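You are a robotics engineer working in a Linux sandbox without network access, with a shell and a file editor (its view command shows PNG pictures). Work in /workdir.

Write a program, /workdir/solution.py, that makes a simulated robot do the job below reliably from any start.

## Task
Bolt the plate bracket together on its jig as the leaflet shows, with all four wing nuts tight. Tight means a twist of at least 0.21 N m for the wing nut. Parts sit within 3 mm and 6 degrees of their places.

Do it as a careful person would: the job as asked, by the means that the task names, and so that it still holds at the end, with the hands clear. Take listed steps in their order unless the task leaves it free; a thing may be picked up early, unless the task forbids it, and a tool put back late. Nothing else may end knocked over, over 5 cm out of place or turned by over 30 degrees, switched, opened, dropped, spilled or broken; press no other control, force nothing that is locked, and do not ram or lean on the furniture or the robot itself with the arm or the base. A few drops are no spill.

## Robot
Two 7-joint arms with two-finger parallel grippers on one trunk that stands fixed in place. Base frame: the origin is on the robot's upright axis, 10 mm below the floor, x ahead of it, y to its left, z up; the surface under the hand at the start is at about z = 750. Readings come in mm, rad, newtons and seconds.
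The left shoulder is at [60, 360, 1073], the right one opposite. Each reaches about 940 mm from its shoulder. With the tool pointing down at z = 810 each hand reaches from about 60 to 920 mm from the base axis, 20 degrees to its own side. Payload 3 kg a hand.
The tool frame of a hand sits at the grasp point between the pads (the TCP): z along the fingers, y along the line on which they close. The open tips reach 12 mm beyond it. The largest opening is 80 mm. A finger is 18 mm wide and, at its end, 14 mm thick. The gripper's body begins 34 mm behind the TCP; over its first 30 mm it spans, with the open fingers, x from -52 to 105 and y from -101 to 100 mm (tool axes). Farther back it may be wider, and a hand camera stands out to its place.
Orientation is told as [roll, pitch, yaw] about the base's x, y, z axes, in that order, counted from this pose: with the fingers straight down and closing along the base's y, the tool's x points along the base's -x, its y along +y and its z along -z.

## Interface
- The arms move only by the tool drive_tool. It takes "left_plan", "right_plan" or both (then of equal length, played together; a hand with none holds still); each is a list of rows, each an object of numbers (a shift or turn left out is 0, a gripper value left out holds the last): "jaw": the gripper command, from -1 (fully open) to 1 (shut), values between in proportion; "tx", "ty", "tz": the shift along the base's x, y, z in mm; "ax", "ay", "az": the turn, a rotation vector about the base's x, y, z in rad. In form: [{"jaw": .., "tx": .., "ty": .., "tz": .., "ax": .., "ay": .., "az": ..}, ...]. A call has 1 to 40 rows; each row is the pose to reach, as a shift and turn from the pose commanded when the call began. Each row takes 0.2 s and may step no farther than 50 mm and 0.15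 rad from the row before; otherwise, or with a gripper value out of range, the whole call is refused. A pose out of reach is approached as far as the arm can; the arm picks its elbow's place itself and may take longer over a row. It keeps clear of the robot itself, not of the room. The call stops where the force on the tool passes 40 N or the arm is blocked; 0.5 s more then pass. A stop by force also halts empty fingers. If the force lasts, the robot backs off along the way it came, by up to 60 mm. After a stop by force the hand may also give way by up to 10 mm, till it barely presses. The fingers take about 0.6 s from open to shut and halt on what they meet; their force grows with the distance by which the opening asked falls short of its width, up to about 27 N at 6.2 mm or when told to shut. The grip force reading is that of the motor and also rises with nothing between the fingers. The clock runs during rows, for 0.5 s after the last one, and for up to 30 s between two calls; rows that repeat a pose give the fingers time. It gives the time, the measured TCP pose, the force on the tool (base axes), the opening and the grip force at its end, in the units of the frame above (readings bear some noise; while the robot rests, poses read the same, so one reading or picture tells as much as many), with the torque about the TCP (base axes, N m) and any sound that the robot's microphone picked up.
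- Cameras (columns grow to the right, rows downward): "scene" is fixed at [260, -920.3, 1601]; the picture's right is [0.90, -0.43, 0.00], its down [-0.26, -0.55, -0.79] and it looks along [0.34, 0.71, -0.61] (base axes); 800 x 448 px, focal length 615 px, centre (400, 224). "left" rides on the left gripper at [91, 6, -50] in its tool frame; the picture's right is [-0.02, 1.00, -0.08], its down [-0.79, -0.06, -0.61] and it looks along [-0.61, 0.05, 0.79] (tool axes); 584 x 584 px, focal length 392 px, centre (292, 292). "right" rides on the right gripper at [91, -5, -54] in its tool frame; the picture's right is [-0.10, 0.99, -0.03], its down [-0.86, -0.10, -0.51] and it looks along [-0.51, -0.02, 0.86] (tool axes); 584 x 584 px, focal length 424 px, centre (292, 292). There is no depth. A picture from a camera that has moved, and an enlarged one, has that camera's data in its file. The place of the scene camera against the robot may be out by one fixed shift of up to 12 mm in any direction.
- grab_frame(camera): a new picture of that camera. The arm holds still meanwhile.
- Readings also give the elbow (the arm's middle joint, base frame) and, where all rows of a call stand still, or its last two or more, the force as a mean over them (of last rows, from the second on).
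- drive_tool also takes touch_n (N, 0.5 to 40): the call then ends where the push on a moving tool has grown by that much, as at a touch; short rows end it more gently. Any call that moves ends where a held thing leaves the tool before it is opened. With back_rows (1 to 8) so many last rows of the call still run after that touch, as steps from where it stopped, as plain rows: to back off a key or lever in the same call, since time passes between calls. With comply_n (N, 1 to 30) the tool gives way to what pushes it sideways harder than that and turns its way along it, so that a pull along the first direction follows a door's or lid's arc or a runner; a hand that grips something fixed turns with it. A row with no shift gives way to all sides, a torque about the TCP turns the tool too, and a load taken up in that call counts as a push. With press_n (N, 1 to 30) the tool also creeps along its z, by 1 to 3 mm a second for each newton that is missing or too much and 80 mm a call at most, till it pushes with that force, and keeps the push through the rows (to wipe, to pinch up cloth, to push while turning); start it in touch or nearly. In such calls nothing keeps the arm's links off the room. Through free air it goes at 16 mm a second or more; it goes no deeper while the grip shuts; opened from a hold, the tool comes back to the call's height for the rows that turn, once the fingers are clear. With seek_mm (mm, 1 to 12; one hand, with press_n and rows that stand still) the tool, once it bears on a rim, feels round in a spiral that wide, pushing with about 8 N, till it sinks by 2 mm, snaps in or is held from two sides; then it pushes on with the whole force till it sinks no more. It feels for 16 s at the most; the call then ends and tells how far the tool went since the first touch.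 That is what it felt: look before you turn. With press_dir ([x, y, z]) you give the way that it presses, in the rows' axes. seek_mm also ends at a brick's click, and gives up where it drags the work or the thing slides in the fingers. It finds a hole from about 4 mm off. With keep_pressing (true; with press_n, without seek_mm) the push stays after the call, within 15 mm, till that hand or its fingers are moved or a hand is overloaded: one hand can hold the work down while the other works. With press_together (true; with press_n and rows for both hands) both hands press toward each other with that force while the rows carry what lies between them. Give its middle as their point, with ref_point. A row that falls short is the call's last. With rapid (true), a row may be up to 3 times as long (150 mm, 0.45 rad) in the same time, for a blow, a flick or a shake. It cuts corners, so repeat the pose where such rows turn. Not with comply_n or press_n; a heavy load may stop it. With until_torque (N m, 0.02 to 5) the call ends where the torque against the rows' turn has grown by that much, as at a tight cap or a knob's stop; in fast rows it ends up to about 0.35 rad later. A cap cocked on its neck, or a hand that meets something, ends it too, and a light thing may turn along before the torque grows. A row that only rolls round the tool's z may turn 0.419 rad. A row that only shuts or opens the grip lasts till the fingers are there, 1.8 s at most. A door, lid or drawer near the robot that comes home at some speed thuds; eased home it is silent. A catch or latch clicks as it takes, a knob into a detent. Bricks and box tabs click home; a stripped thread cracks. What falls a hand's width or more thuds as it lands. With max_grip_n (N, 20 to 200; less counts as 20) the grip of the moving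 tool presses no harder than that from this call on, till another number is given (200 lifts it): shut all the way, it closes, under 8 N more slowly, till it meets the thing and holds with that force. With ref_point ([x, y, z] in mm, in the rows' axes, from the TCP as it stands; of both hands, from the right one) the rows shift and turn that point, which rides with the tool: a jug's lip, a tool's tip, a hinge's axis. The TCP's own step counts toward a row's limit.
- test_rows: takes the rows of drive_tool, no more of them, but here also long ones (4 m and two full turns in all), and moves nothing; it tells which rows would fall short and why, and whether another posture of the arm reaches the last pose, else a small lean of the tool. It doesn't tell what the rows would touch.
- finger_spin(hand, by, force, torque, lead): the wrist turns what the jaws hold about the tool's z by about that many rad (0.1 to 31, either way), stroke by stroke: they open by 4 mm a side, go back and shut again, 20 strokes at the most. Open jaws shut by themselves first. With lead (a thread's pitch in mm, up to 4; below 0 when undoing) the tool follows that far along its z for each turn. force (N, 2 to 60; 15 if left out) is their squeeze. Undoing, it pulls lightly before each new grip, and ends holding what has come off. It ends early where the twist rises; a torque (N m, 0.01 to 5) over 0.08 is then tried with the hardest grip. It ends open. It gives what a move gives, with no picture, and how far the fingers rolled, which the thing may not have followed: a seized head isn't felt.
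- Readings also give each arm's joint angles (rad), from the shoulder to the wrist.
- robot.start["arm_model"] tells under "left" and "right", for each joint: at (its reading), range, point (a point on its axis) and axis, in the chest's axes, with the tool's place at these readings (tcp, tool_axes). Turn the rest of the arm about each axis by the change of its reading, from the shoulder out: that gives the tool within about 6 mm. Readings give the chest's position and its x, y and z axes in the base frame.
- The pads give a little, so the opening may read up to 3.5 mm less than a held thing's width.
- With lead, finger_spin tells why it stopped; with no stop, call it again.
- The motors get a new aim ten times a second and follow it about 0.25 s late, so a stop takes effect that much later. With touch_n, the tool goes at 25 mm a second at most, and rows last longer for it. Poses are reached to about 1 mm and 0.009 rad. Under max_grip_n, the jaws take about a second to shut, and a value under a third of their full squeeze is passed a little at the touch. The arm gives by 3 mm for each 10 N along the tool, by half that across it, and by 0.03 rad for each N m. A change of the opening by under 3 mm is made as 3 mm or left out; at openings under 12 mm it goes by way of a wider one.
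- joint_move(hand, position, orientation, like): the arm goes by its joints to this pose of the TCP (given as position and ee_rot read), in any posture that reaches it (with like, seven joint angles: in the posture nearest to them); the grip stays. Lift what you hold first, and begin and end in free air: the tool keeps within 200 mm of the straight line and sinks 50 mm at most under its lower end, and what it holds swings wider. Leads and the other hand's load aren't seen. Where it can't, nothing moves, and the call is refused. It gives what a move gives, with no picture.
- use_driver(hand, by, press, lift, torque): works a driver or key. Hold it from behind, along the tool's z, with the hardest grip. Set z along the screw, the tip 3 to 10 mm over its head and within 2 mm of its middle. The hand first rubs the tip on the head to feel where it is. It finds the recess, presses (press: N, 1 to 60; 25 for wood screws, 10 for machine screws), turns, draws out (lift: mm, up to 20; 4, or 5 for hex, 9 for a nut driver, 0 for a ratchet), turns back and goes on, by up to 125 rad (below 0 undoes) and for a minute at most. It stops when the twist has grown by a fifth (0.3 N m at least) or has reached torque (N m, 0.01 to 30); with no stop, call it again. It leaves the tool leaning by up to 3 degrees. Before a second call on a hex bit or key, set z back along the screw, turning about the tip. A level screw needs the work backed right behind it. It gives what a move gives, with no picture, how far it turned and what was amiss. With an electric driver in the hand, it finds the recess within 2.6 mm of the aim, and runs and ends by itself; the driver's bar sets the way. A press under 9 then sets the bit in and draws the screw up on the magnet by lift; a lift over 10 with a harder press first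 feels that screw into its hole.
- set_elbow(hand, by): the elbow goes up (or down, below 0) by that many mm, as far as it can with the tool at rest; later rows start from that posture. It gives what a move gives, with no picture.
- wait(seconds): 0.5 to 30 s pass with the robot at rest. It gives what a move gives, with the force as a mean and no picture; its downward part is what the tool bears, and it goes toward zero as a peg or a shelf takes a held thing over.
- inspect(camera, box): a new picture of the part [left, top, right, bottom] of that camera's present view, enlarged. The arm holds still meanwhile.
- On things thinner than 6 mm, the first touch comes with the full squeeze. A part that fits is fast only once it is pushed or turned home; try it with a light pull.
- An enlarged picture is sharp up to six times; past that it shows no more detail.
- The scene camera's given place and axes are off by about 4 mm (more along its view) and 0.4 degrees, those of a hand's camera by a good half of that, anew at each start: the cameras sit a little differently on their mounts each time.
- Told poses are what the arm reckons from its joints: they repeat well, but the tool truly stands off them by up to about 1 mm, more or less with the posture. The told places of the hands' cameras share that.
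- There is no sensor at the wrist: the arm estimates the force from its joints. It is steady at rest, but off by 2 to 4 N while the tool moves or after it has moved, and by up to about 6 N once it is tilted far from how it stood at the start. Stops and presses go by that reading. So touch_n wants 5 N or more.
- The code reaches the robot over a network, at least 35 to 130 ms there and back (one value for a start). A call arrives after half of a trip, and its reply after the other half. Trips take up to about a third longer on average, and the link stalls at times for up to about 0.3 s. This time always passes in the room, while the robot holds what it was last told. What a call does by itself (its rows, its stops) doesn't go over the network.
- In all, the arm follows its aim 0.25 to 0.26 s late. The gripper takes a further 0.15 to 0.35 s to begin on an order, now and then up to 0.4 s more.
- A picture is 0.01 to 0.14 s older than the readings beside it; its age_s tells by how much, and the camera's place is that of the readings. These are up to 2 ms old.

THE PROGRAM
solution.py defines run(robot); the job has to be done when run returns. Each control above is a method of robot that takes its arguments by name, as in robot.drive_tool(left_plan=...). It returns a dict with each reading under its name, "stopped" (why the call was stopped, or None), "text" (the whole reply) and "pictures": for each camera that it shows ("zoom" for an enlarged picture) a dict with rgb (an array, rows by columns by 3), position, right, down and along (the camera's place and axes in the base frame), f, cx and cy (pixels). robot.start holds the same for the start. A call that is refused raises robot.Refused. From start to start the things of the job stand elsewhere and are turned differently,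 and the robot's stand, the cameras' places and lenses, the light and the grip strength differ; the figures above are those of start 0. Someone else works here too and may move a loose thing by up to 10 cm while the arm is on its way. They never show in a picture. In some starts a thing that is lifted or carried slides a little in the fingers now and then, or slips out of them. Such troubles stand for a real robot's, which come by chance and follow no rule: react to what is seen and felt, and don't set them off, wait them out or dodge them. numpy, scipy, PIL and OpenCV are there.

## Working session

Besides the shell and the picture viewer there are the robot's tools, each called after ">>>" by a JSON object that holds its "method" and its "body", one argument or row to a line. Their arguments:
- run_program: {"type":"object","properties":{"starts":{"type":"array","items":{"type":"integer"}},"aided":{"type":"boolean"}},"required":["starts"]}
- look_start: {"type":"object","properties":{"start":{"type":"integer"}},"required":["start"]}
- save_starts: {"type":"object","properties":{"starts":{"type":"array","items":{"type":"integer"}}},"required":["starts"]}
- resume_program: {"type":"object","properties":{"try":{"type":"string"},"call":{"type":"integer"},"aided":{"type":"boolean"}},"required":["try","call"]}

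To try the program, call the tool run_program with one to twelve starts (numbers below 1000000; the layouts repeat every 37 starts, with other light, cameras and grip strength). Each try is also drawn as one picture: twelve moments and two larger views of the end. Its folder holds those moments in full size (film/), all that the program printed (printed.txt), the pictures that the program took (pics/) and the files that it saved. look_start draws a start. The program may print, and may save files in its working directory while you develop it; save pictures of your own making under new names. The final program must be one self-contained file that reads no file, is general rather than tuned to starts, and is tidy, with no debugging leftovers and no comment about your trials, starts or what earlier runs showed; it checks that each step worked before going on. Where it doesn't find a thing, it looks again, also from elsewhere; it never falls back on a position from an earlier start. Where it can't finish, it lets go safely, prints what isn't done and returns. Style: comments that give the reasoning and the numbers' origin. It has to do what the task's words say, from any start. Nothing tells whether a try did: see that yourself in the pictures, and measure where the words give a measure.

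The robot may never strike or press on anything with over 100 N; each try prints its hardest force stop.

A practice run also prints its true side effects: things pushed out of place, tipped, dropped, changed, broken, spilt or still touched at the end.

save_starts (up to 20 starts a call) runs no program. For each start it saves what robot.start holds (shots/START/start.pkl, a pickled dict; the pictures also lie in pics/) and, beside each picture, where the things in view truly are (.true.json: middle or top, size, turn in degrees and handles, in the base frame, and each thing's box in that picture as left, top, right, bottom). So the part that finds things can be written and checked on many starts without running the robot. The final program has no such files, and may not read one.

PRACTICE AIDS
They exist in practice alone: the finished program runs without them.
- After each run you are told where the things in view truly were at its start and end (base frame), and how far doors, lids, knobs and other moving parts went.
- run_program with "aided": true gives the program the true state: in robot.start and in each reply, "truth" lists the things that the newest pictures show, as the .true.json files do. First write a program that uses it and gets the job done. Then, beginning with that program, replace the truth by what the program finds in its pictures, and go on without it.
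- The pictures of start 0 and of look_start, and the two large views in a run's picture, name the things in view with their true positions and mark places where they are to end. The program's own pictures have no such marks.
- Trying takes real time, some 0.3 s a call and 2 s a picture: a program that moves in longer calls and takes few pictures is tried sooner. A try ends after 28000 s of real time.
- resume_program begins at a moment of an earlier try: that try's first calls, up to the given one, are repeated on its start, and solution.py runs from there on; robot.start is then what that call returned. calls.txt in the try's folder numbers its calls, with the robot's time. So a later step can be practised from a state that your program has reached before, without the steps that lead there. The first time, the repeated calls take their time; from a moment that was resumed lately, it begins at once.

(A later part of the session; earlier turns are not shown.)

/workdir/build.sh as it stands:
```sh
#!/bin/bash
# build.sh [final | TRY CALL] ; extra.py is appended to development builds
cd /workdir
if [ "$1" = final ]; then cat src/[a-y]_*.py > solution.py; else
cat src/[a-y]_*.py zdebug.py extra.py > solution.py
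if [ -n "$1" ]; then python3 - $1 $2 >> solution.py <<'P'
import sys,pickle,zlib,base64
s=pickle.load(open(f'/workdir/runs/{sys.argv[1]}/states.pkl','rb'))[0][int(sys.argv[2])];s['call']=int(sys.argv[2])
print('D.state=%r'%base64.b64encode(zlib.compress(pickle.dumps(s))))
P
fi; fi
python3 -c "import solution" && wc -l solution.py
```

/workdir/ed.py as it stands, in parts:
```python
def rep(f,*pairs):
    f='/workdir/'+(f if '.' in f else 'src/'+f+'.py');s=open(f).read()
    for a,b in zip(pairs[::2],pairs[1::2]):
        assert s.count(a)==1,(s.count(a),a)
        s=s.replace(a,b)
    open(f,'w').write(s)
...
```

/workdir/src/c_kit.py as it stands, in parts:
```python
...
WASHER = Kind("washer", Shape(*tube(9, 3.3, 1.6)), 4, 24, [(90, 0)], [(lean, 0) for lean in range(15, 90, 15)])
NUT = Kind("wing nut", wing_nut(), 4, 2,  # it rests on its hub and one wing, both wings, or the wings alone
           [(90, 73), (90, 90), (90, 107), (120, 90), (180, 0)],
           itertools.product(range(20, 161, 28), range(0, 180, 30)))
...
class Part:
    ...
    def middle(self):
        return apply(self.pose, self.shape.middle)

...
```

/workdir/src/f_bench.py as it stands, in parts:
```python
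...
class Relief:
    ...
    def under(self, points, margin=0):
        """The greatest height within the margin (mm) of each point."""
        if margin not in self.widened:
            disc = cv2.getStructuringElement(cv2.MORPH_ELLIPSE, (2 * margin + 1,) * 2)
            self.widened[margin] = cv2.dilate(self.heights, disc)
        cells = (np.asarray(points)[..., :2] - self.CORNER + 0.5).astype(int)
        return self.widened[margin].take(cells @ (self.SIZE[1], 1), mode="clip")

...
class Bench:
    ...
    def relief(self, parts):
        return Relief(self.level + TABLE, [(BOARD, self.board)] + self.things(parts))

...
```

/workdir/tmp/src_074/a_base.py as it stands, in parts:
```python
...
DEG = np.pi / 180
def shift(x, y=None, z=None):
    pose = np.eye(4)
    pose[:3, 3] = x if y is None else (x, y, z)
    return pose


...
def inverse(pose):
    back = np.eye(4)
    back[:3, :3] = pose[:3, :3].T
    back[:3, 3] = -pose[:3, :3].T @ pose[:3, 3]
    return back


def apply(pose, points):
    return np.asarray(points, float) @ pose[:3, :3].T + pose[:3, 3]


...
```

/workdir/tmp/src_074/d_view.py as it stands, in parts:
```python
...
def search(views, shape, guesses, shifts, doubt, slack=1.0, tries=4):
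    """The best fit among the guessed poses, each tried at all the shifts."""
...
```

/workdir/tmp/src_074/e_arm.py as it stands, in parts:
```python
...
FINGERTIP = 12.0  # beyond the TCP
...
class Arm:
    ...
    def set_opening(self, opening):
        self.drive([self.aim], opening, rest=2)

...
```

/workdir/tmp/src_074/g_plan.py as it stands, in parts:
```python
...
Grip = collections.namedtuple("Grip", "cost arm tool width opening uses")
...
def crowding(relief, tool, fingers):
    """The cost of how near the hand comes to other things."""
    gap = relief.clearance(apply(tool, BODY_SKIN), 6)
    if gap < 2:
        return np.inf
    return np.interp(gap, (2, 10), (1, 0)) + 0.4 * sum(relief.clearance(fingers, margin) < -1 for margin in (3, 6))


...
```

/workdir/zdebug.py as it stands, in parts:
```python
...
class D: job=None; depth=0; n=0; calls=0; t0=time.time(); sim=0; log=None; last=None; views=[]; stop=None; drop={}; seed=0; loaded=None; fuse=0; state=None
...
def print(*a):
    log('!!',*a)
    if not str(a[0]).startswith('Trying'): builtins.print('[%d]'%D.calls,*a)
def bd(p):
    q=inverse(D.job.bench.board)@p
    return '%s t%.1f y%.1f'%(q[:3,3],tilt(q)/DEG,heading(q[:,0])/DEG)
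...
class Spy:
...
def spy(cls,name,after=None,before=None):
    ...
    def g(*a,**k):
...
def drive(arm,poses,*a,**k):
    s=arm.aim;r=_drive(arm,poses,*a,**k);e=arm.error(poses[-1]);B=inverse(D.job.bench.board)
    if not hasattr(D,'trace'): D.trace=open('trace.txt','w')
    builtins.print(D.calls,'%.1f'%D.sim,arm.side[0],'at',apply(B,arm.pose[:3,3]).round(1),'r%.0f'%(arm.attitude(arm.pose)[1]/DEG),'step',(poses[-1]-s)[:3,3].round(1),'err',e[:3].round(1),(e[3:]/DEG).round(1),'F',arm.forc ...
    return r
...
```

```bash
cd /workdir && cat ed.py && python3 - <<'E'
from ed import rep
rep('g_plan',
'''Grip = collections.namedtuple("Grip", "cost arm tool width opening uses")''',
'''Grip = collections.namedtuple("Grip", "cost arm tool width opening uses pressed")''',
'''            cost = (pinch.risk + strain + crowding(relief, tool, apply(tool, sweep))
                    + np.interp(bite, (0.7, 3), (1.5, 0)) + np.interp(abs(slope - cant) / DEG, (20, 32), (0, 4))
''',
'''            # A washer is hardly thicker than the arm's error: fingers that can bear on its support are pressed onto it.
            tips = apply(tool, [(0, side * opening / 2, FINGERTIP) for side in (1, -1)])
            pressed = part.kind is WASHER and relief.under(tips).max() > part.middle[2] - 2
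            cost = (pinch.risk + strain + crowding(relief, tool, apply(tool, sweep))
                    + np.interp(bite + 0.7 * pressed, (0.7, 3), (1.5, 0))
                    + np.interp(abs(slope - cant) / DEG, (20, 32), (0, 4))
''',
'''Grip(cost, arm, tool, width, opening, uses))''','''Grip(cost, arm, tool, width, opening, uses, pressed))''')
rep('i_job',
'''        arm.set_opening(0)
        hold = inverse(arm.pose) @ part.pose
''',
'''        if grip.pressed:  # 1.5 mm make about 4 N
            arm.drive([shift(0, 0, -1.5) @ arm.aim], stride=1, rest=1)
        arm.set_opening(0)
        hold = inverse(arm.pose) @ part.pose
''')
E
diff -r src tmp/src_074; grep -n "def apply" -A6 src/a_base.py; cat tmp/extra_drop.py; ls runs/070_start637 runs/069_start*/states.pkl; tail -30 zdebug.py
```

```text
def rep(f,*pairs):
    f='/workdir/'+(f if '.' in f else 'src/'+f+'.py');s=open(f).read()
    for a,b in zip(pairs[::2],pairs[1::2]):
        assert s.count(a)==1,(s.count(a),a)
        s=s.replace(a,b)
    open(f,'w').write(s)
def cut(f,a,b,new):
    """replace from a up to (not including) b"""
    f='/workdir/'+(f if '.' in f else 'src/'+f+'.py');s=open(f).read()
    assert s.count(a)==1,(s.count(a),a)
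    i=s.index(a);j=s.index(b,i+1) if b else len(s)
    open(f,'w').write(s[:i]+new+s[j:])
diff -r src/g_plan.py tmp/src_074/g_plan.py
15c15
< Grip = collections.namedtuple("Grip", "cost arm tool width opening uses pressed")
---
> Grip = collections.namedtuple("Grip", "cost arm tool width opening uses")
118,120d117
<             # A washer is hardly thicker than the arm's error: fingers that can bear on its support are pressed onto it.
<             tips = apply(tool, [(0, side * opening / 2, FINGERTIP) for side in (1, -1)])
<             pressed = part.kind is WASHER and relief.under(tips).max() > part.middle[2] - 2
122,123c119
<                     + np.interp(bite + 0.7 * pressed, (0.7, 3), (1.5, 0))
<                     + np.interp(abs(slope - cant) / DEG, (20, 32), (0, 4))
---
>                     + np.interp(bite, (0.7, 3), (1.5, 0)) + np.interp(abs(slope - cant) / DEG, (20, 32), (0, 4))
129c125
<                 found.append(Grip(cost, arm, tool, width, opening, uses, pressed))
---
>                 found.append(Grip(cost, arm, tool, width, opening, uses))
diff -r src/i_job.py tmp/src_074/i_job.py
66,67d65
<         if grip.pressed:  # 1.5 mm make about 4 N
<             arm.drive([shift(0, 0, -1.5) @ arm.aim], stride=1, rest=1)
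51:def apply(pose, points):
52-    return np.asarray(points, float) @ pose[:3, :3].T + pose[:3, 3]
53-
54-
55-def rotvec(pose):
56-    return Rotation.from_matrix(pose[:3, :3]).as_rotvec()
57-
D.stop=lambda j,k,s: D.sim>3500
D.drop={'bolt':.3,'plate':.4,'liner':.4,'spacer':.3,'washer':.3,'wing nut':.2}
Fitter.stroke=lambda *a:True
runs/069_start104/states.pkl
runs/069_start29/states.pkl
runs/069_start30/states.pkl
runs/069_start412/states.pkl
runs/069_start416/states.pkl
runs/069_start421/states.pkl
runs/069_start66/states.pkl
runs/069_start67/states.pkl

runs/070_start637:
calls.txt
film
film.png
pics
printed.txt
solution.py
            p=Part(KINDS[n],pose,su);p.staged,p.seat=st if isinstance(st,tuple) else (st,list(_steps())[len(j.bench.fitted)][1] if key=='fitted' else None);getattr(j.bench,key).append(p)
    j.out=set();j.bench.searched=True
    for a,e in zip(j.arms,s['arms']):
        a.correction,a.stations,a.aim,a.mount,o=e
        a.easy_posture=np.array([0.2,-0.1,0.1,2.2,0,1,0.3])
        if o: j.out.add(a)
STATES={}
def _choose(j,kind=NUT,seat=np.eye(4)):
    STATES[D.calls]=snapshot(j)
    if D.stop and D.stop(j,kind,seat): raise SystemExit
    return '%s %s'%(kind.name,seat[1:3,3])
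spy(Job,'choose',None,_choose)
spy(Job,'tighten',None,_choose)
spy(Job,'check_stack',None,lambda *a:'')
spy(Job,'__init__',lambda r,j,*a:setattr(D,'job',j))
_run=run;_steps=steps
def run(robot):
    global steps
    if D.state:
        s=pickle.loads(zlib.decompress(base64.b64decode(D.state)));D.calls=s['call']
        def fb(j):
            restore(j,s)
            for arm in sorted(j.arms,key=lambda a:a not in j.out):
                j.go_to_see(arm, apply(j.bench.board, JIG.corners[4:8]), 290, angles=(24,));arm.overview=arm.aim;arm.jig_seen=j.see_jig(arm)
        Fitter.find_bench=fb
    try: _run(Spy(robot))
    except SystemExit: pass
    except Exception: print(traceback.format_exc()[-330:])
    flush();pickle.dump((STATES,POSES),open('states.pkl','wb'))
    import resource;print('fitted',len(D.job.bench.fitted),'real %.0f'%(time.time()-D.t0),'MB',resource.getrusage(0).ru_maxrss//1024)
```

```bash
cd /workdir && cp extra.py tmp/extra_before.py && cat > extra.py <<'E'
D.stop=lambda j,k,s: D.sim>2200 or k is NUT
D.drop={'washer':.6}
spy(Fitter,'pick',lambda r,s,p,g:'TOOK',lambda s,p,g:'%s pressed=%s bite %.1f at %s'%(p.kind.name,g.pressed,FINGERTIP-apply(inverse(g.tool),p.middle)[2],bd(p.pose)))
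E
./build.sh
```

```text
2402 solution.py
```

>>> {"method": "run_program", "body": {
  "starts": [1316,299,1198,1078],
  "aided": true
}}

```text
start 1316: the program ran to its end; ended at 1066 s after 555 calls; force stops 0; side effects: none; picture: runs/079_start1316/film.png
truly, at the start (base frame, mm): slim bracket plate middle [620.0, 26.0, 757.0], turned 84.0 degrees; grey felt liner middle [737.0, 212.0, 758.0], turned 2.0 degrees; slim bracket plate middle [746.0, 329.0, 757.0], turned 22.0 degrees; long bolt middle [677.0, -28.0, 761.0], turned -119.0 degrees; white spacer middle [821.0, -59.0, 749.0], turned -141.0 degrees; wide washer middle [651.0, -149.0, 752.0], turned 96.0 degrees; long bolt middle [817.0, -195.0, 761.0], turned 19.0 degrees; white spacer middle [655.0, -342.0, 749.0], turned -9.0 degrees; wide washer middle [645.0, -206.0, 752.0], turned -89.0 degrees; long bolt middle [687.0, 7.0, 761.0], turned -26.0 degrees; white spacer middle [498.0, -329.0, 749.0], turned 138.0 degrees; wide washer middle [638.0, -264.0, 752.0], turned 74.0 degrees; long bolt middle [670.0, -85.0, 761.0], turned 127.0 degrees; white spacer middle [517.0, -211.0, 749.0], turned 109.0 degrees; wide washer middle [632.0, -321.0, 752.0], turned -90.0 degrees; wing nut middle [579.0, -112.0, 748.0], turned -97.0 degrees
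truly, at the end (base frame, mm): slim bracket plate middle [755.0, 11.0, 765.0], turned 84.0 degrees; grey felt liner middle [755.0, 11.0, 769.0], turned -96.0 degrees; slim bracket plate middle [755.0, 11.0, 788.0], turned 84.0 degrees; long bolt middle [751.0, -19.0, 779.0], turned -96.0 degrees; white spacer middle [764.0, 101.0, 779.0], turned -126.0 degrees; wide washer middle [745.0, -78.0, 791.0], turned 69.0 degrees; long bolt middle [764.0, 101.0, 779.0], turned 24.0 degrees; wide washer middle [751.0, -18.0, 791.0], turned -38.0 degrees; long bolt middle [745.0, -79.0, 779.0], turned -37.0 degrees; long bolt middle [758.0, 41.0, 779.0], turned 143.0 degrees; wide washer middle [764.0, 101.0, 791.0], turned 54.0 degrees; wing nut middle [579.0, -114.0, 747.0], turned -97.0 degrees; wing nut middle [603.0, -190.0, 747.0], turned -111.0 degrees; wing nut middle [512.0, -270.0, 747.0], turned -149.0 degrees; wing nut middle [806.0, -318.0, 747.0], turned -98.0 degrees; bracket jig middle [754.0, 11.0, 752.0], turned -96.0 degrees
[555] fitted 15 real 1202 MB 416

start 299: the program ran to its end; ended at 705 s after 386 calls; force stops 0; side effects: none; picture: runs/079_start299/film.png
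truly, at the start (base frame, mm): slim bracket plate middle [576.0, 227.0, 766.0], turned 86.0 degrees; grey felt liner middle [680.0, 421.0, 767.0], turned 163.0 degrees; slim bracket plate middle [694.0, 535.0, 766.0], turned 180.0 degrees; long bolt middle [682.0, 21.0, 770.0], turned -166.0 degrees; white spacer middle [620.0, -153.0, 758.0], turned 156.0 degrees; wide washer middle [614.0, 54.0, 761.0], turned -105.0 degrees; long bolt middle [460.0, -48.0, 761.0], turned -123.0 degrees; white spacer middle [780.0, 119.0, 758.0], turned 177.0 degrees; wide washer middle [611.0, -4.0, 761.0], turned 90.0 degrees; long bolt middle [671.0, 60.0, 770.0], turned -172.0 degrees; white spacer middle [629.0, 243.0, 758.0], turned -98.0 degrees; wide washer middle [606.0, -61.0, 761.0], turned -96.0 degrees; long bolt middle [811.0, 157.0, 770.0], turned -69.0 degrees; white spacer middle [546.0, 4.0, 758.0], turned -55.0 degrees; wide washer middle [603.0, -119.0, 761.0], turned -101.0 degrees; wing nut middle [709.0, 2.0, 757.0], turned 109.0 degrees
truly, at the end (base frame, mm): slim bracket plate middle [710.0, 219.0, 797.0], turned 86.0 degrees; grey felt liner middle [711.0, 219.0, 778.0], turned 86.0 degrees; slim bracket plate middle [711.0, 219.0, 774.0], turned 86.0 degrees; long bolt middle [708.0, 189.0, 788.0], turned 146.0 degrees; white spacer middle [717.0, 309.0, 788.0], turned -169.0 degrees; wide washer middle [708.0, 189.0, 800.0], turned -96.0 degrees; white spacer middle [712.0, 248.0, 788.0], turned -170.0 degrees; wide washer middle [713.0, 249.0, 800.0], turned 116.0 degrees; long bolt middle [705.0, 129.0, 788.0], turned 146.0 degrees; white spacer middle [705.0, 129.0, 788.0], turned -109.0 degrees; wide washer middle [717.0, 308.0, 800.0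], turned -64.0 degrees; long bolt middle [717.0, 308.0, 788.0], turned -94.0 degrees; white spacer middle [709.0, 189.0, 788.0], turned -36.0 degrees; wide washer middle [704.0, 129.0, 800.0], turned -93.0 degrees; wing nut middle [709.0, 0.0, 756.0], turned 109.0 degrees; wing nut middle [468.0, 60.0, 749.0], turned 7.0 degrees
[386] fitted 15 real 738 MB 407

start 1198: the program ran to its end; ended at 893 s after 436 calls; force stops 0; side effects: none; picture: runs/079_start1198/film.png
truly, at the start (base frame, mm): slim bracket plate middle [524.0, 26.0, 760.0], turned -96.0 degrees; grey felt liner middle [639.0, 216.0, 761.0], turned 164.0 degrees; slim bracket plate middle [658.0, 319.0, 760.0], turned -28.0 degrees; long bolt middle [583.0, -123.0, 764.0], turned -116.0 degrees; white spacer middle [724.0, -216.0, 752.0], turned 5.0 degrees; wide washer middle [554.0, -148.0, 755.0], turned -68.0 degrees; long bolt middle [749.0, 11.0, 764.0], turned -62.0 degrees; white spacer middle [583.0, 7.0, 752.0], turned -47.0 degrees; wide washer middle [546.0, -206.0, 755.0], turned 91.0 degrees; long bolt middle [437.0, -288.0, 764.0], turned 22.0 degrees; white spacer middle [501.0, -97.0, 752.0], turned 92.0 degrees; wide washer middle [540.0, -264.0, 755.0], turned -114.0 degrees; long bolt middle [692.0, -396.0, 755.0], turned 151.0 degrees; white spacer middle [748.0, -47.0, 752.0], turned 49.0 degrees; wide washer middle [533.0, -321.0, 755.0], turned -116.0 degrees; wing nut middle [537.0, 179.0, 751.0], turned -126.0 degrees
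truly, at the end (base frame, mm): slim bracket plate middle [659.0, 10.0, 768.0], turned -97.0 degrees; grey felt liner middle [659.0, 11.0, 772.0], turned 83.0 degrees; slim bracket plate middle [659.0, 11.0, 791.0], turned -97.0 degrees; long bolt middle [648.0, -79.0, 782.0], turned -157.0 degrees; white spacer middle [669.0, 101.0, 782.0], turned 24.0 degrees; wide washer middle [654.0, -20.0, 794.0], turned -67.0 degrees; long bolt middle [655.0, -19.0, 782.0], turned -97.0 degrees; white spacer middle [648.0, -79.0, 782.0], turned -51.0 degrees; long bolt middle [669.0, 100.0, 782.0], turned -37.0 degrees; wide washer middle [661.0, 40.0, 794.0], turned -87.0 degrees; long bolt middle [662.0, 40.0, 782.0], turned 147.0 degrees; white spacer middle [662.0, 41.0, 782.0], turned 54.0 degrees; wide washer middle [669.0, 100.0, 794.0], turned -171.0 degrees; wing nut middle [538.0, 181.0, 750.0], turned -126.0 degrees; wing nut middle [500.0, -144.0, 750.0], turned 77.0 degrees; wing nut middle [411.0, -77.0, 742.0], turned -121.0 degrees
[436] fitted 15 real 980 MB 419

start 1078: the program ran to its end; ended at 2104 s after 1000 calls; force stops 0; side effects: none; picture: runs/079_start1078/film.png
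truly, at the start (base frame, mm): slim bracket plate middle [570.0, 254.0, 758.0], turned 88.0 degrees; grey felt liner middle [668.0, 454.0, 759.0], turned 172.0 degrees; slim bracket plate middle [674.0, 557.0, 758.0], turned -1.0 degrees; long bolt middle [632.0, 258.0, 762.0], turned 102.0 degrees; white spacer middle [475.0, -91.0, 750.0], turned 141.0 degrees; wide washer middle [613.0, 82.0, 753.0], turned -64.0 degrees; long bolt middle [632.0, 234.0, 762.0], turned -107.0 degrees; white spacer middle [769.0, -34.0, 750.0], turned 137.0 degrees; wide washer middle [612.0, 25.0, 753.0], turned 106.0 degrees; long bolt middle [794.0, -151.0, 753.0], turned -14.0 degrees; white spacer middle [471.0, -54.0, 750.0], turned 32.0 degrees; wide washer middle [609.0, -33.0, 753.0], turned -110.0 degrees; long bolt middle [634.0, 114.0, 762.0], turned 141.0 degrees; white spacer middle [482.0, -30.0, 750.0], turned -167.0 degrees; wide washer middle [606.0, -91.0, 753.0], turned 74.0 degrees; wing nut middle [490.0, 218.0, 749.0], turned -116.0 degrees
truly, at the end (base frame, mm): slim bracket plate middle [705.0, 248.0, 766.0], turned 87.0 degrees; grey felt liner middle [705.0, 249.0, 770.0], turned 87.0 degrees; slim bracket plate middle [705.0, 250.0, 790.0], turned -93.0 degrees; long bolt middle [701.0, 159.0, 780.0], turned 88.0 degrees; wide washer middle [702.0, 160.0, 792.0], turned -60.0 degrees; long bolt middle [704.0, 219.0, 780.0], turned -152.0 degrees; white spacer middle [709.0, 339.0, 780.0], turned 163.0 degrees; wide washer middle [706.0, 280.0, 792.0], turned 134.0 degrees; long bolt middle [708.0, 339.0, 780.0], turned -92.0 degrees; wide washer middle [709.0, 339.0, 792.0], turned 4.0 degrees; long bolt middle [706.0, 279.0, 780.0], turned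 148.0 degrees; wide washer middle [704.0, 220.0, 792.0], turned 122.0 degrees; wing nut middle [491.0, 220.0, 749.0], turned -116.0 degrees; wing nut middle [536.0, -56.0, 749.0], turned -178.0 degrees; wing nut middle [499.0, 92.0, 749.0], turned 176.0 degrees; wing nut middle [783.0, -66.0, 749.0], turned -11.0 degrees
[1000] fitted 15 real 2270 MB 462
```

```bash
cd /workdir && ./sb 079; for s in 1316 299 1198 1078; do echo == $s; grep -E "pick washer|!!" runs/079_start$s/log.txt | sed -n '/pick washer/,$p' | sed -E 's/ +/ /g' | cut -c1-120; done
```

```text
== 1078: #3 185 SLIP; 208 SLIP; #11 419 INJ; 426 no washer; 446 the washer has slid in the fingers.; 469 the washer has slid in the fingers.; 472 INJ; 495 INJ; #12 515 INJ; 522 no washer; #14 666 the washer isn't as it was seen.; 679 the washer isn't as it was seen.; 700 INJ; 712 the washer isn't as it was seen.; 732 INJ; 811 no washer was found that can be taken.; 933 no washer was found that can be taken.; #15 1000 fitted 15; 
== 1198: #1 144 the bolt has slid in the fingers.; #12 392 INJ; #15 436 fitted 15; 
== 1316: #11 358 the washer didn't go down onto its seat.; #13 439 INJ; 463 the washer has slid in the fingers.; #14 505 INJ; #15 555 fitted 15; 
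== 299: #12 323 INJ; 343 INJ; #15 386 fitted 15; 
== 1316
 345 677.1 pick washer pressed=False bite 3.0 at [ -86.12 -171.35 11.18] t3.8 y-1.6
 358 713.4 !! Trying again: the washer didn't go down onto its seat.
 373 738.0 pick washer pressed=True bite 1.6 at [-128.44 -59.79 14.07] t0.4 y-1.5
 392 772.0 pick washer pressed=False bite 3.0 at [ -85.61 -228.7 10.35] t0.8 y-8.4
 411 808.6 pick washer pressed=False bite 3.0 at [ -86.25 -286.5 10.52] t0.3 y-9.3
 429 841.6 pick washer pressed=True bite 1.7 at [-127.86 -59.45 14.15] t0.9 y21.3
 439 856.7 !! Trying again: the left arm was stopped on its way: INJECTED.
 453 881.1 pick washer pressed=True bite 1.7 at [-99.2 -42. 0.13] t0.8 y6.7
 463 899.2 !! Trying again: the washer has slid in the fingers.
 476 922.0 pick washer pressed=True bite 1.7 at [-127.73 -59.56 14.16] t1.0 y11.7
 496 959.5 pick washer pressed=False bite 3.0 at [ -86.07 -344.72 11.21] t0.3 y-8.4
 505 974.2 !! Trying again: the right arm was stopped on its way: INJECTED.
 521 1014.6 pick washer pressed=True bite 2.1 at [-125.87 -80.98 0.53] t3.3 y9.8
 540 1046.2 pick washer pressed=True bite 1.7 at [-128.34 60.44 14.14] t0.9 y40.4
 555 1065.6 !! fitted 15 real 1202 MB 416
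== 299
 296 547.6 pick washer pressed=False bite 3.0 at [ -84.38 -343.52 10.6 ] t0.4 y-6.8
 314 581.2 pick washer pressed=False bite 3.0 at [ -84.34 -170.26 10.15] t0.2 y-11.6
 323 597.2 !! Trying again: the left arm was stopped on its way: INJECTED.
 332 614.9 pick washer pressed=False bite 2.5 at [ -83.66 -169.87 10.59] t0.4 y-11.3
 343 632.4 !! Trying again: the left arm was stopped over the jig: INJECTED.
 354 655.0 pick washer pressed=False bite 3.0 at [ -83.71 -228.25 10.57] t0.3 y-26.3
 372 684.7 pick washer pressed=False bite 2.6 at [ -84.89 -285.87 10.73] t0.1 y-32.4
 386 705.1 !! fitted 15 real 738 MB 407
== 1198
 363 749.4 pick washer pressed=False bite 3.0 at [ -86.31 -227.66 10.57] t0.3 y7.8
 381 781.5 pick washer pressed=False bite 3.0 at [ -85.32 -169.5 10.11] t0.5 y-16.2
 392 799.8 !! Trying again: the left arm was stopped over the jig: INJECTED.
 404 834.1 pick washer pressed=False bite 3.0 at [ -85.92 -285.9 9.69] t1.2 y-10.8
 422 868.0 pick washer pressed=False bite 3.0 at [ -86.13 -343.72 9.93] t1.5 y-4.6
 436 893.4 !! fitted 15 real 980 MB 419
== 1078
 410 803.7 pick washer pressed=False bite 3.0 at [ -85.74 -343.14 10.62] t0.3 y-14.0
 419 818.2 !! Trying again: the left arm was stopped on its way: INJECTED.
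 426 830.2 !! Trying again: no washer is where one was seen.
 436 850.6 pick washer pressed=True bite 2.0 at [ -38.35 -209.68 0.43] t2.7 y-11.8
 446 867.5 !! Trying again: the washer has slid in the fingers.
 459 891.5 pick washer pressed=True bite 1.7 at [-130.07 -57.84 14.07] t1.4 y-4.1
 469 906.0 !! Trying again: the washer has slid in the fingers.
 472 910.7 !! Trying again: the left arm was stopped on its way: INJECTED.
 484 930.0 pick washer pressed=False bite 3.0 at [ -86.3 -169.75 9.72] t0.9 y-2.6
 495 949.0 !! Trying again: the left arm was stopped over the jig: INJECTED.
 506 976.2 pick washer pressed=False bite 3.0 at [ -89.46 -284.04 9.68] t0.7 y-18.2
 515 992.4 !! Trying again: the left arm was stopped on its way: INJECTED.
 522 1005.1 !! Trying again: no washer is where one was seen.
 624 1216.4 pick washer pressed=True bite 1.3 at [-67.88 -27.48 0.65] t4.2 y2.7
 643 1250.2 pick washer pressed=False bite 3.0 at [ -88.15 -226.43 10.51] t0.7 y91.5
 664 1283.3 pick washer pressed=True bite 1.7 at [ -31.94 -118.73 10.13] t0.9 y-6.7
 666 1288.0 !! Trying again: the washer isn't as it was seen.
 677 1305.7 pick washer pressed=True bite 1.7 at [ -31.59 -118.78 10.14] t0.9 y-21.3
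 679 1311.5 !! Trying again: the washer isn't as it was seen.
 690 1330.2 pick washer pressed=True bite 1.7 at [ -27.66 -119.79 10.14] t1.4 y-34.3
 700 1345.9 !! Trying again: the left arm was stopped on its way: INJECTED.
 710 1366.6 pick washer pressed=True bite 1.9 at [ -27.48 -118.41 10.32] t2.3 y40.5
 712 1369.9 !! Trying again: the washer isn't as it was seen.
 723 1387.4 pick washer pressed=True bite 1.8 at [ -29.78 -119.23 10.22] t1.5 y40.3
 732 1400.9 !! Trying again: the left arm was stopped on its way up: INJECTED.
 811 1564.1 !! Trying again: no washer was found that can be taken.
 933 1920.2 !! Trying again: no washer was found that can be taken.
 966 2051.9 pick washer pressed=True bite 2.0 at [ -33.58 -129.89 0.45] t2.9 y-18.6
 985 2082.8 pick washer pressed=True bite 1.7 at [-127.5 -59.67 14.1 ] t0.9 y2.7
1000 2103.7 !! fitted 15 real 2270 MB 462
```

```bash
cd /workdir && for s in 1316 1078; do echo == $s; grep -E "pick washer|pick -> w|check_hold ->|!!| lower" runs/079_start$s/log.txt | sed -n '/pick washer/,$p' | sed -E 's/np.float64//g; s/ \([0-9.]+s\)$//; s/ +/ /g' | grep -v "lower" | cut -c1-120 | head -64; done
```

```text
== 1316
 345 677.1 pick washer pressed=False bite 3.0 at [ -86.12 -171.35 11.18] t3.8 y-1.6
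 352 688.0 pick -> w 16.6 hold [-0.67 0.03 10.8 ]
 354 691.8 check_hold -> [0.12 0.1 0.58] [ 0.86 2.52 -0.2 ] [0.91]
 358 713.4 !! Trying again: the washer didn't go down onto its seat.
 361 717.2 check_hold -> [-5.15 -0.4 0.82] [1. 2.49 0.07] [0.95]
 373 738.0 pick washer pressed=True bite 1.6 at [-128.44 -59.79 14.07] t0.4 y-1.5
 381 750.3 pick -> w 15.5 hold [-0.02 -0.01 11.78]
 383 752.5 check_hold -> [ 0.01 -0.01 -0.16] [-0.22 -0.26 0.03] [0.98]
 392 772.0 pick washer pressed=False bite 3.0 at [ -85.61 -228.7 10.35] t0.8 y-8.4
 399 787.0 pick -> w 15.8 hold [-0.25 0. 10.13]
 401 790.2 check_hold -> [ 0.21 -0.06 0.52] [0.14 0.83 0.95] [0.98]
 411 808.6 pick washer pressed=False bite 3.0 at [ -86.25 -286.5 10.52] t0.3 y-9.3
 418 819.0 pick -> w 16.6 hold [0.15 0. 9.77]
 420 821.4 check_hold -> [0.13 0.01 0.28] [-0.13 0.24 -0.08] [0.93]
 429 841.6 pick washer pressed=True bite 1.7 at [-127.86 -59.45 14.15] t0.9 y21.3
 437 852.9 pick -> w 15.8 hold [ 0.34 0.01 11.5 ]
 439 856.7 !! Trying again: the left arm was stopped on its way: INJECTED.
 453 881.1 pick washer pressed=True bite 1.7 at [-99.2 -42. 0.13] t0.8 y6.7
 461 897.0 pick -> w 15.8 hold [ 0.28 -0. 11.43]
 463 899.2 check_hold -> [ 2.61 -0.04 -0.49] [ 0.19 -0.38 -3.83] [0.95]
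 463 899.2 !! Trying again: the washer has slid in the fingers.
 466 903.0 check_hold -> [-0.04 -0.16 -0.17] [-0.06 -0.06 -0.68] [0.96]
 476 922.0 pick washer pressed=True bite 1.7 at [-127.73 -59.56 14.16] t1.0 y11.7
 484 934.8 pick -> w 15.5 hold [ 0.18 -0.01 11.58]
 486 937.4 check_hold -> [ 0.05 -0.32 0.07] [-0.61 -0.47 -0.77] [0.97]
 496 959.5 pick washer pressed=False bite 3.0 at [ -86.07 -344.72 11.21] t0.3 y-8.4
 503 969.8 pick -> w 16.6 hold [-0.14 0.01 9.68]
 505 974.2 !! Trying again: the right arm was stopped on its way: INJECTED.
 521 1014.6 pick washer pressed=True bite 2.1 at [-125.87 -80.98 0.53] t3.3 y9.8
 529 1027.5 pick -> w 16.6 hold [ 7.49 0.01 11.03]
 531 1029.7 check_hold -> [-0.15 0.23 -0.08] [ 0.13 2.61 -0.87] [0.98]
 540 1046.2 pick washer pressed=True bite 1.7 at [-128.34 60.44 14.14] t0.9 y40.4
 548 1057.2 pick -> w 16.6 hold [-0.08 0.01 11.49]
 550 1059.4 check_hold -> [ 0.16 -0.14 0.17] [-0.32 -0.41 0.4 ] [0.96]
 555 1065.6 !! fitted 15 real 1202 MB 416
== 1078
 410 803.7 pick washer pressed=False bite 3.0 at [ -85.74 -343.14 10.62] t0.3 y-14.0
 417 814.3 pick -> w 16.5 hold [-0.71 -0. 9.85]
 419 818.2 !! Trying again: the left arm was stopped on its way: INJECTED.
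 426 830.2 !! Trying again: no washer is where one was seen.
 436 850.6 pick washer pressed=True bite 2.0 at [ -38.35 -209.68 0.43] t2.7 y-11.8
 444 865.1 pick -> w 16.0 hold [-0.01 0. 11.45]
 446 867.5 check_hold -> [1.98 0.21 0.63] [0.22 1.78 1.21] [0.89]
 446 867.5 !! Trying again: the washer has slid in the fingers.
 449 871.2 check_hold -> [ 0.01 -0.08 -0.07] [-0.12 0.15 1.34] [0.96]
 459 891.5 pick washer pressed=True bite 1.7 at [-130.07 -57.84 14.07] t1.4 y-4.1
 467 903.8 pick -> w 16.0 hold [ 0.54 -0. 11.56]
 469 906.0 check_hold -> [3.56 0.31 0.18] [-0.11 1.03 1.5 ] [0.98]
 469 906.0 !! Trying again: the washer has slid in the fingers.
 472 910.7 !! Trying again: the left arm was stopped on its way: INJECTED.
 484 930.0 pick washer pressed=False bite 3.0 at [ -86.3 -169.75 9.72] t0.9 y-2.6
 491 943.7 pick -> w 16.0 hold [-0.28 0. 9.64]
 493 946.1 check_hold -> [0.02 0.46 0.07] [-0.01 -0.92 0.08] [0.92]
 495 949.0 !! Trying again: the left arm was stopped over the jig: INJECTED.
 506 976.2 pick washer pressed=False bite 3.0 at [ -89.46 -284.04 9.68] t0.7 y-18.2
 513 988.2 pick -> w 16.5 hold [-0.46 -0.01 9.29]
 515 992.4 !! Trying again: the left arm was stopped on its way: INJECTED.
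 522 1005.1 !! Trying again: no washer is where one was seen.
 624 1216.4 pick washer pressed=True bite 1.3 at [-67.88 -27.48 0.65] t4.2 y2.7
 632 1233.7 pick -> w 16.0 hold [-0.56 0. 12.01]
 634 1235.7 check_hold -> [0.21 0.22 0.22] [-0.12 -2.98 -0.26] [0.92]
 643 1250.2 pick washer pressed=False bite 3.0 at [ -88.15 -226.43 10.51] t0.7 y91.5
 650 1261.7 pick -> w 16.8 hold [ 0.39 -0.01 9.45]
 652 1264.6 check_hold -> [0.33 0.07 0.62] [-0.37 -0.8 -0.08] [0.97]
 664 1283.3 pick washer pressed=True bite 1.7 at [ -31.94 -118.73 10.13] t0.9 y-6.7
 666 1288.0 !! Trying again: the washer isn't as it was seen.
 677 1305.7 pick washer pressed=True bite 1.7 at [ -31.59 -118.78 10.14] t0.9 y-21.3
 679 1311.5 !! Trying again: the washer isn't as it was seen.
 690 1330.2 pick washer pressed=True bite 1.7 at [ -27.66 -119.79 10.14] t1.4 y-34.3
 698 1342.8 pick -> w 16.0 hold [-0.1 -0. 11.94]
 700 1345.9 !! Trying again: the left arm was stopped on its way: INJECTED.
 710 1366.6 pick washer pressed=True bite 1.9 at [ -27.48 -118.41 10.32] t2.3 y40.5
 712 1369.9 !! Trying again: the washer isn't as it was seen.
 723 1387.4 pick washer pressed=True bite 1.8 at [ -29.78 -119.23 10.22] t1.5 y40.3
 732 1400.9 !! Trying again: the left arm was stopped on its way up: INJECTED.
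 811 1564.1 !! Trying again: no washer was found that can be taken.
 933 1920.2 !! Trying again: no washer was found that can be taken.
 966 2051.9 pick washer pressed=True bite 2.0 at [ -33.58 -129.89 0.45] t2.9 y-18.6
 974 2064.7 pick -> w 16.8 hold [ 7.62 -0.02 11.63]
 976 2067.7 check_hold -> [ 0.06 0.11 -0.03] [-1.46 -2.43 0.47] [0.97]
 985 2082.8 pick washer pressed=True bite 1.7 at [-127.5 -59.67 14.1 ] t0.9 y2.7
 993 2094.9 pick -> w 16.0 hold [ 0.36 0. 11.83]
 995 2097.7 check_hold -> [ 0.07 0.23 -0. ] [ 0.11 0.22 -0.34] [0.94]
1000 2103.7 !! fitted 15 real 2270 MB 462
```

```bash
cd /workdir && for d in runs/05[6-9]_start* runs/06*_start*; do [ -f $d/log.txt ] || continue; awk -v d=$d '/move -> .* washer at/{m=$0} /pick -> w/{p=$0; mm=m; m=""; want=(mm!="")} want&&/check_hold ->/{print d, mm, "|", p, "|", $0; want=0}' $d/log.txt; done | sed -E 's/np.float64//g; s/ \([0-9.]+s\)//g; s/ +/ /g; s/\[ /[/g; s/runs.//' | python3 -c "
import sys,re
for l in sys.stdin:
    h=re.search(r'hold \[(\S+) (\S+) ([-0-9.]+)',l)
    if h and float(h.group(3))>10.6:
        a=re.search(r'(\S+) washer at (\[.*?\]) (t\S+)',l);c=l.split('check_hold ->')[1].strip();w=re.search(r'w (\S+) hold',l)
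        print(l.split()[0],a.group(1),a.group(2),a.group(3),'w',w.group(1),'z',h.group(3),c)
" | head -50
```

```text
056_start259 fit [-83.9 -287.35 11.62] t0.8 w 16.0 z 10.64 [0.02 0.33 -0.05] [0.35 -0.7 2.26] [0.91]
056_start259 fit [-84.49 -344.41 11.69] t1.2 w 16.7 z 10.9 [0.18 0.14 0.23] [-0.12 -1.28 -0.29] [0.94]
056_start259 fit [-83.85 -228.09 10.12] t0.9 w 16.7 z 11.31 [-0.21 0.52 -0.62] [0.04 0.93 -0.19] [0.86]
056_start263 fit [-66.8 -250.28 0.13] t0.8 w 15.7 z 12.48 [-0.04 0.02 -0.24] [-0.66 -0.2 0.8 ] [0.97]
056_start265 fit [-84.31 -285.98 10.38] t0.4 w 16.6 z 10.77 [0.07 -0.26 0.14] [0.14 0.32 -0.59] [0.96]
056_start266 fit [-53.88 -174.71 0.1 ] t0.6 w 15.7 z 12.05 [0.21 -0.28 0.3 ] [0.24 -0.2 -0.74] [0.95]
056_start266 fit [-62.43 -220.84 0.08] t0.5 w 15.5 z 12.07 [0.09 -0.13 0.13] [0.72 0.71 0.3 ] [0.94]
056_start269 fit [-125.88 -59.64 14.16] t1.0 w 16.5 z 11.28 [0. 0.16 0.08] [-0.11 0.66 0.14] [0.98]
059_start296 fit [-98.82 2.49 0.15] t1.0 w 16.6 z 11.99 [0.12 -0.3 0.29] [-0.24 0.8 0.25] [0.94]
059_start298 fit [-138.79 -61. 14.23] t1.5 w 15.8 z 12.13 [0.2 -0.36 0.17] [0.11 -0.67 -0.37] [0.97]
059_start299 fit [-89.36 -86.25 0.12] t0.8 w 15.6 z 12.57 [-0.14 -0.34 -0.49] [-0.31 0.21 0.42] [0.93]
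059_start304 fit [-60.32 -182.07 0.32] t2.1 w 15.8 z 12.13 [-0.16 -0.36 -0.5 ] [-0.03 -1.43 1.23] [0.95]
059_start307 fit [-62.77 -179.42 0.15] t1.0 w 16.0 z 11.41 [0.22 -0.01 0.29] [0.65 -0.73 2.17] [0.98]
059_start309 fit [-13.17 -33.84 49.21] t0.8 w 15.7 z 11.67 [0.26 -0.22 0.45] [-0.1 -1.76 0.04] [0.9]
059_start309 fit [-125.7 -60.29 14.1 ] t0.7 w 15.7 z 11.89 [-0.21 -0.72 -0.35] [-0.03 0.65 -0.39] [0.9]
060_start333 fit [-128.72 -59.24 14.05] t1.0 w 15.8 z 11.79 [0.49 0.05 0.94] [-0.02 0.09 -0.22] [1.0]
060_start333 fit [-128.89 -60.13 14.19] t1.2 w 16.8 z 11.05 [1.2 -0.03 0.64] [0.56 -0.99 0.62] [0.99]
060_start335 fit [-83.6 -286.56 10.44] t1.7 w 15.8 z 10.96 [-0.04 -0.26 -0.31] [-0.37 -1.55 -0.22] [0.94]
060_start336 fit [-49.57 -136.79 0.16] t1.0 w 16.0 z 11.87 [0.09 0.03 0.04] [-0.15 0.05 0.76] [0.94]
060_start341 fit [-130.64 -59.7 14.06] t0.4 w 16.6 z 11.16 [0.38 -0.21 0.79] [-0.04 -0.41 0.37] [0.98]
060_start343 fit [-85.84 -171.26 10.33] t0.5 w 17.0 z 10.66 [-0.17 -0.6 0.03] [-0.36 0.58 1.25] [0.94]
060_start346 fit [-84.4 -227.97 10.34] t0.5 w 16.9 z 10.98 [0.31 0.13 0.7 ] [0.3 0.39 -0.15] [0.94]
064_start422 fit [-85. -170.24 10.65] t1.6 w 16.3 z 10.62 [0.38 0.18 0.68] [0.86 -1.46 -0.31] [0.92]
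064_start423 fit [-84.43 -171.19 10.38] t0.7 w 15.9 z 11.02 [0.09 -0.6 0.11] [-0.22 0.17 0.34] [0.97]
064_start425 fit [-83.63 -344.06 10.28] t1.4 w 15.8 z 10.96 [-0.06 0.13 -0.25] [-0.01 0.72 0.48] [0.96]
069_start104 fit [-86.65 -344.26 9.99] t0.7 w 15.7 z 10.79 [0.4 -0.02 0.81] [0.37 0.06 0.29] [1.0]
069_start412 fit [-128.31 -58.03 14.06] t0.8 w 15.8 z 12.71 [6.32 -0.12 -1.74] [0.23 1.78 -0.77] [0.99]
```

```bash
cd /workdir && t(){ awk -v a=$2 -v b=$3 '$1>=a&&$1<=b' runs/079_start$1/trace.txt | sed -E 's/ +/ /g; s/\[ /[/g; s/ q \[.*\]//' ; echo; }; t 1316 455 462; t 1078 438 445; t 1078 461 468; t 1316 478 485; t 1078 987 994; ls runs/079_start1316/d04[56]* runs/079_start1078/d04[3-6]*
```

```text
456 889.8 l at [-99.4 -42.2 25.4] r47 step [0. 0. -65.7] err [0.2 0.2 -0.1] [-0. 0.2 0.3] F [0.6 -1.5 -0.5] 0.02 w 25.9 
457 891.4 l at [-99.2 -42.4 11.9] r47 step [0. 0. -14.] err [-0. 0.4 -0.6] [-0. 0.2 0.3] F [-0.5 -2.8 0.6] 0.01 w 25.9 
458 892.6 l at [-99. -42.5 11.6] r47 step [0. 0. -1.5] err [-0.1 0.5 -1.8] [-0. 0.2 0.3] F [-0.6 -1.5 4.7] -0.01 w 25.9 
459 894.2 l at [-98.7 -42.6 11.6] r47 step [0. 0. 0.] err [-0.4 0.6 -1.8] [-0. 0.2 0.3] F [0.4 -1.2 4.8] -0.06 w 15.8 
460 895.4 l at [-99. -42.6 16. ] r47 step [0. 0. 6.] err [-0.1 0.6 -0.2] [-0. 0.2 0.3] F [0.1 0. -1.4] -0.16 w 15.8 
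461 897.0 l at [-99.4 -42.1 45.1] r47 step [0. 0. 29.2] err [0.2 0.1 -0.1] [-0. 0.1 0.3] F [0. -0.5 -0.1] -0.12 w 15.8 
462 899.2 l at [0. 30. 91.2] r17 step [106.5 60.8 46.2] err [0. -0. 0.] [0.1 0.1 0. ] F [1. -0.4 0.6] -0.12 w 15.8 

439 858.2 l at [-38.5 -210. 25.3] r58 step [0. 0. -65.8] err [0.1 0.3 -0.1] [-0. -0.2 -0.1] F [0.3 -1.7 0.6] -0.02 w 26.0 
440 859.7 l at [-38.4 -209.7 11.9] r58 step [0. 0. -14.] err [0. -0. -0.7] [0. -0. -0.] F [-0.8 0.1 3.9] 0.2 w 25.8 
441 860.9 l at [-38.4 -209.7 11.9] r58 step [0. 0. -1.5] err [0. -0. -2.2] [0. -0. -0.] F [-1.7 0.7 6. ] 0.2 w 25.8 
442 862.3 l at [-38.2 -210. 11.9] r58 step [0. 0. 0.] err [-0.2 0.3 -2.2] [-0.1 0.1 -0. ] F [-0.5 -0.3 5.9] 0.31 w 16.0 
443 863.4 l at [-38.3 -210. 14.9] r58 step [0. 0. 6.] err [-0.1 0.3 0.8] [0. -0. -0.] F [1. -1.4 -0.7] 0.07 w 16.0 
444 865.1 l at [-39. -209.9 37.4] r58 step [0. 0. 21.8] err [0.6 0.2 0.1] [0. -0. -0.1] F [-0.4 -0.2 -0.6] -0.03 w 16.0 
445 867.5 l at [0.1 -89.5 91. ] r59 step [43.5 118.4 54. ] err [0.3 -0.2 0.5] [-0.2 0.1 0. ] F [0. -2.2 -1.1] -0.02 w 16.0 

462 897.1 l at [-130.2 -58. 39.1] r-57 step [0. 0. -51.7] err [0.1 0.2 0.1] [-0.1 0.1 -0.3] F [1.5 -0.8 -0.6] 0.19 w 26.6 
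463 898.7 l at [-130.2 -58.2 25.6] r-57 step [0. 0. -14.] err [0.1 0.4 -0.4] [-0.1 0.1 -0.3] F [0.3 -1.2 -0.7] 0.04 w 26.3 
464 899.8 l at [-130.1 -58.2 25.6] r-57 step [0. 0. -1.5] err [-0. 0.4 -1.9] [-0.1 -0. -0.3] F [-0.6 -0.5 3.5] 0.03 w 26.6 
465 901.2 l at [-129.8 -58.3 25.6] r-57 step [0. 0. 0.] err [-0.3 0.5 -1.9] [-0.1 0.1 -0.3] F [0. -0.7 4.5] 0.06 w 16.0 
466 902.4 l at [-130.2 -58. 29. ] r-57 step [0. 0. 6.] err [0.1 0.2 0.7] [-0.1 -0. -0.3] F [-1.2 0. -0.4] -0.13 w 16.0 
467 903.8 l at [-130.7 -58.2 44.8] r-57 step [0. 0. 15.3] err [0.6 0.3 0.1] [-0.1 -0. -0.3] F [0. -1.5 -2.1] 0.03 w 16.0 
468 906.0 l at [0.7 -90.8 91.1] r-53 step [129.6 -36. 46.3] err [-0.5 0. 0.2] [0.1 -0. -0.2] F [-0.2 0.2 -1.3] 0.19 w 15.7 

479 928.0 l at [-128. -59.4 39.5] r-70 step [0. 0. -51.7] err [0.3 -0.2 -0.3] [0.3 0.1 0.2] F [0. -1.2 -0.1] -0.03 w 26.3 
480 929.6 l at [-128.3 -59.4 25.6] r-70 step [0. 0. -14.] err [0.6 -0.3 -0.4] [0.2 -0.1 0.2] F [-0.7 -0.8 -0.1] -0.06 w 26.3 
481 930.8 l at [-128.1 -59.4 25.5] r-70 step [0. 0. -1.5] err [0.4 -0.2 -1.8] [0.2 -0.1 0.2] F [-2.1 0.3 3.7] -0.08 w 26.3 
482 932.2 l at [-127.4 -59.8 25.7] r-70 step [0. 0. 0.] err [-0.3 0.2 -2. ] [0.3 0.1 0.2] F [-0.9 -0.4 3.6] -0.09 w 15.5 
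483 933.4 l at [-127.8 -59.8 30. ] r-70 step [0. 0. 6.] err [0.1 0.2 -0.3] [0.2 -0.1 0.2] F [-1.1 -1. -1.2] -0.18 w 15.5 
484 934.8 l at [-128. -59.5 45. ] r-70 step [0. 0. 15.2] err [0.3 -0.1 -0.1] [0.2 -0.1 0.2] F [-0.2 -2. -1.9] -0.06 w 15.5 
485 937.4 l at [-0.1 29.7 91.4] r-93 step [136.4 75. 46.4] err [-0.1 0.1 -0. ] [0.1 0.1 0.1] F [0.6 -1.5 -2.2] 0.06 w 15.5 

988 2088.0 l at [-127.3 -59.7 39. ] r-57 step [0. 0. -51.7] err [-0.2 0.1 0.2] [-0.1 0.2 0.1] F [0.6 0.1 -1.4] 0.19 w 26.3 
989 2089.6 l at [-126.7 -59.7 26. ] r-57 step [0. 0. -14.] err [-0.8 0.1 -0.8] [-0. 0.1 0.1] F [1.2 0.1 1.2] 0.01 w 26.3 
990 2090.8 l at [-126.5 -59.6 25.9] r-57 step [0. 0. -1.5] err [-1. -0. -2.2] [-0. -0.1 0. ] F [-0.2 1.1 4.9] 0.0 w 26.6 
991 2092.3 l at [-126.3 -59.7 25.9] r-57 step [0. 0. 0.] err [-1.2 0.1 -2.2] [-0.1 -0. 0. ] F [0. 0.8 3.8] -0.09 w 16.0 
992 2093.5 l at [-127.6 -59.1 29.8] r-57 step [0. 0. 6.] err [0.1 -0.5 -0.1] [-0. -0.1 0. ] F [-0.5 0. -1.1] 0.03 w 16.0 
993 2094.9 l at [-127. -59.9 44.4] r-57 step [0. 0. 15.3] err [-0.5 0.3 0.5] [-0.1 -0. 0.1] F [0.3 0.2 -1.5] 0.06 w 16.0 
994 2097.7 l at [0.7 89.7 91.1] r-61 step [133.5 144.1 46.1] err [-0.4 -0.2 0.1] [0. 0.1 -0. ] F [-1.1 -0.5 -1.1] -0.09 w 16.0 

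runs/079_start1078/d0431.jpg
runs/079_start1078/d0432.jpg
runs/079_start1078/d0434.jpg
runs/079_start1078/d0436.jpg
runs/079_start1078/d0438.jpg
runs/079_start1078/d0446.jpg
runs/079_start1078/d0449.jpg
runs/079_start1078/d0453.jpg
runs/079_start1078/d0455.jpg
runs/079_start1078/d0457.jpg
runs/079_start1078/d0459.jpg
runs/079_start1078/d0461.jpg
runs/079_start1078/d0469.jpg
runs/079_start1316/d0451.jpg
runs/079_start1316/d0453.jpg
runs/079_start1316/d0455.jpg
runs/079_start1316/d0463.jpg
runs/079_start1316/d0466.jpg
```

```bash
cd /workdir && cp tmp/extra_before.py extra.py && ./build.sh final && awk 'length>120' solution.py; python3 -m pyflakes solution.py 2>/dev/null; grep -nE "open\(|pickle|truth|imwrite|TODO" solution.py; cp solution.py tmp/final_080.py; rm -rf tmp/src_080; cp -r src tmp/src_080; for s in 1480 1520 1561 1601 1641 1682 1722 1762 1802 1842 1882 1922; do ls -d runs/*_start$s 2>/dev/null; done; df -h /workdir | tail -1
```

```text
2264 solution.py
/dev/vda        252G   27G   56G  33% /
```

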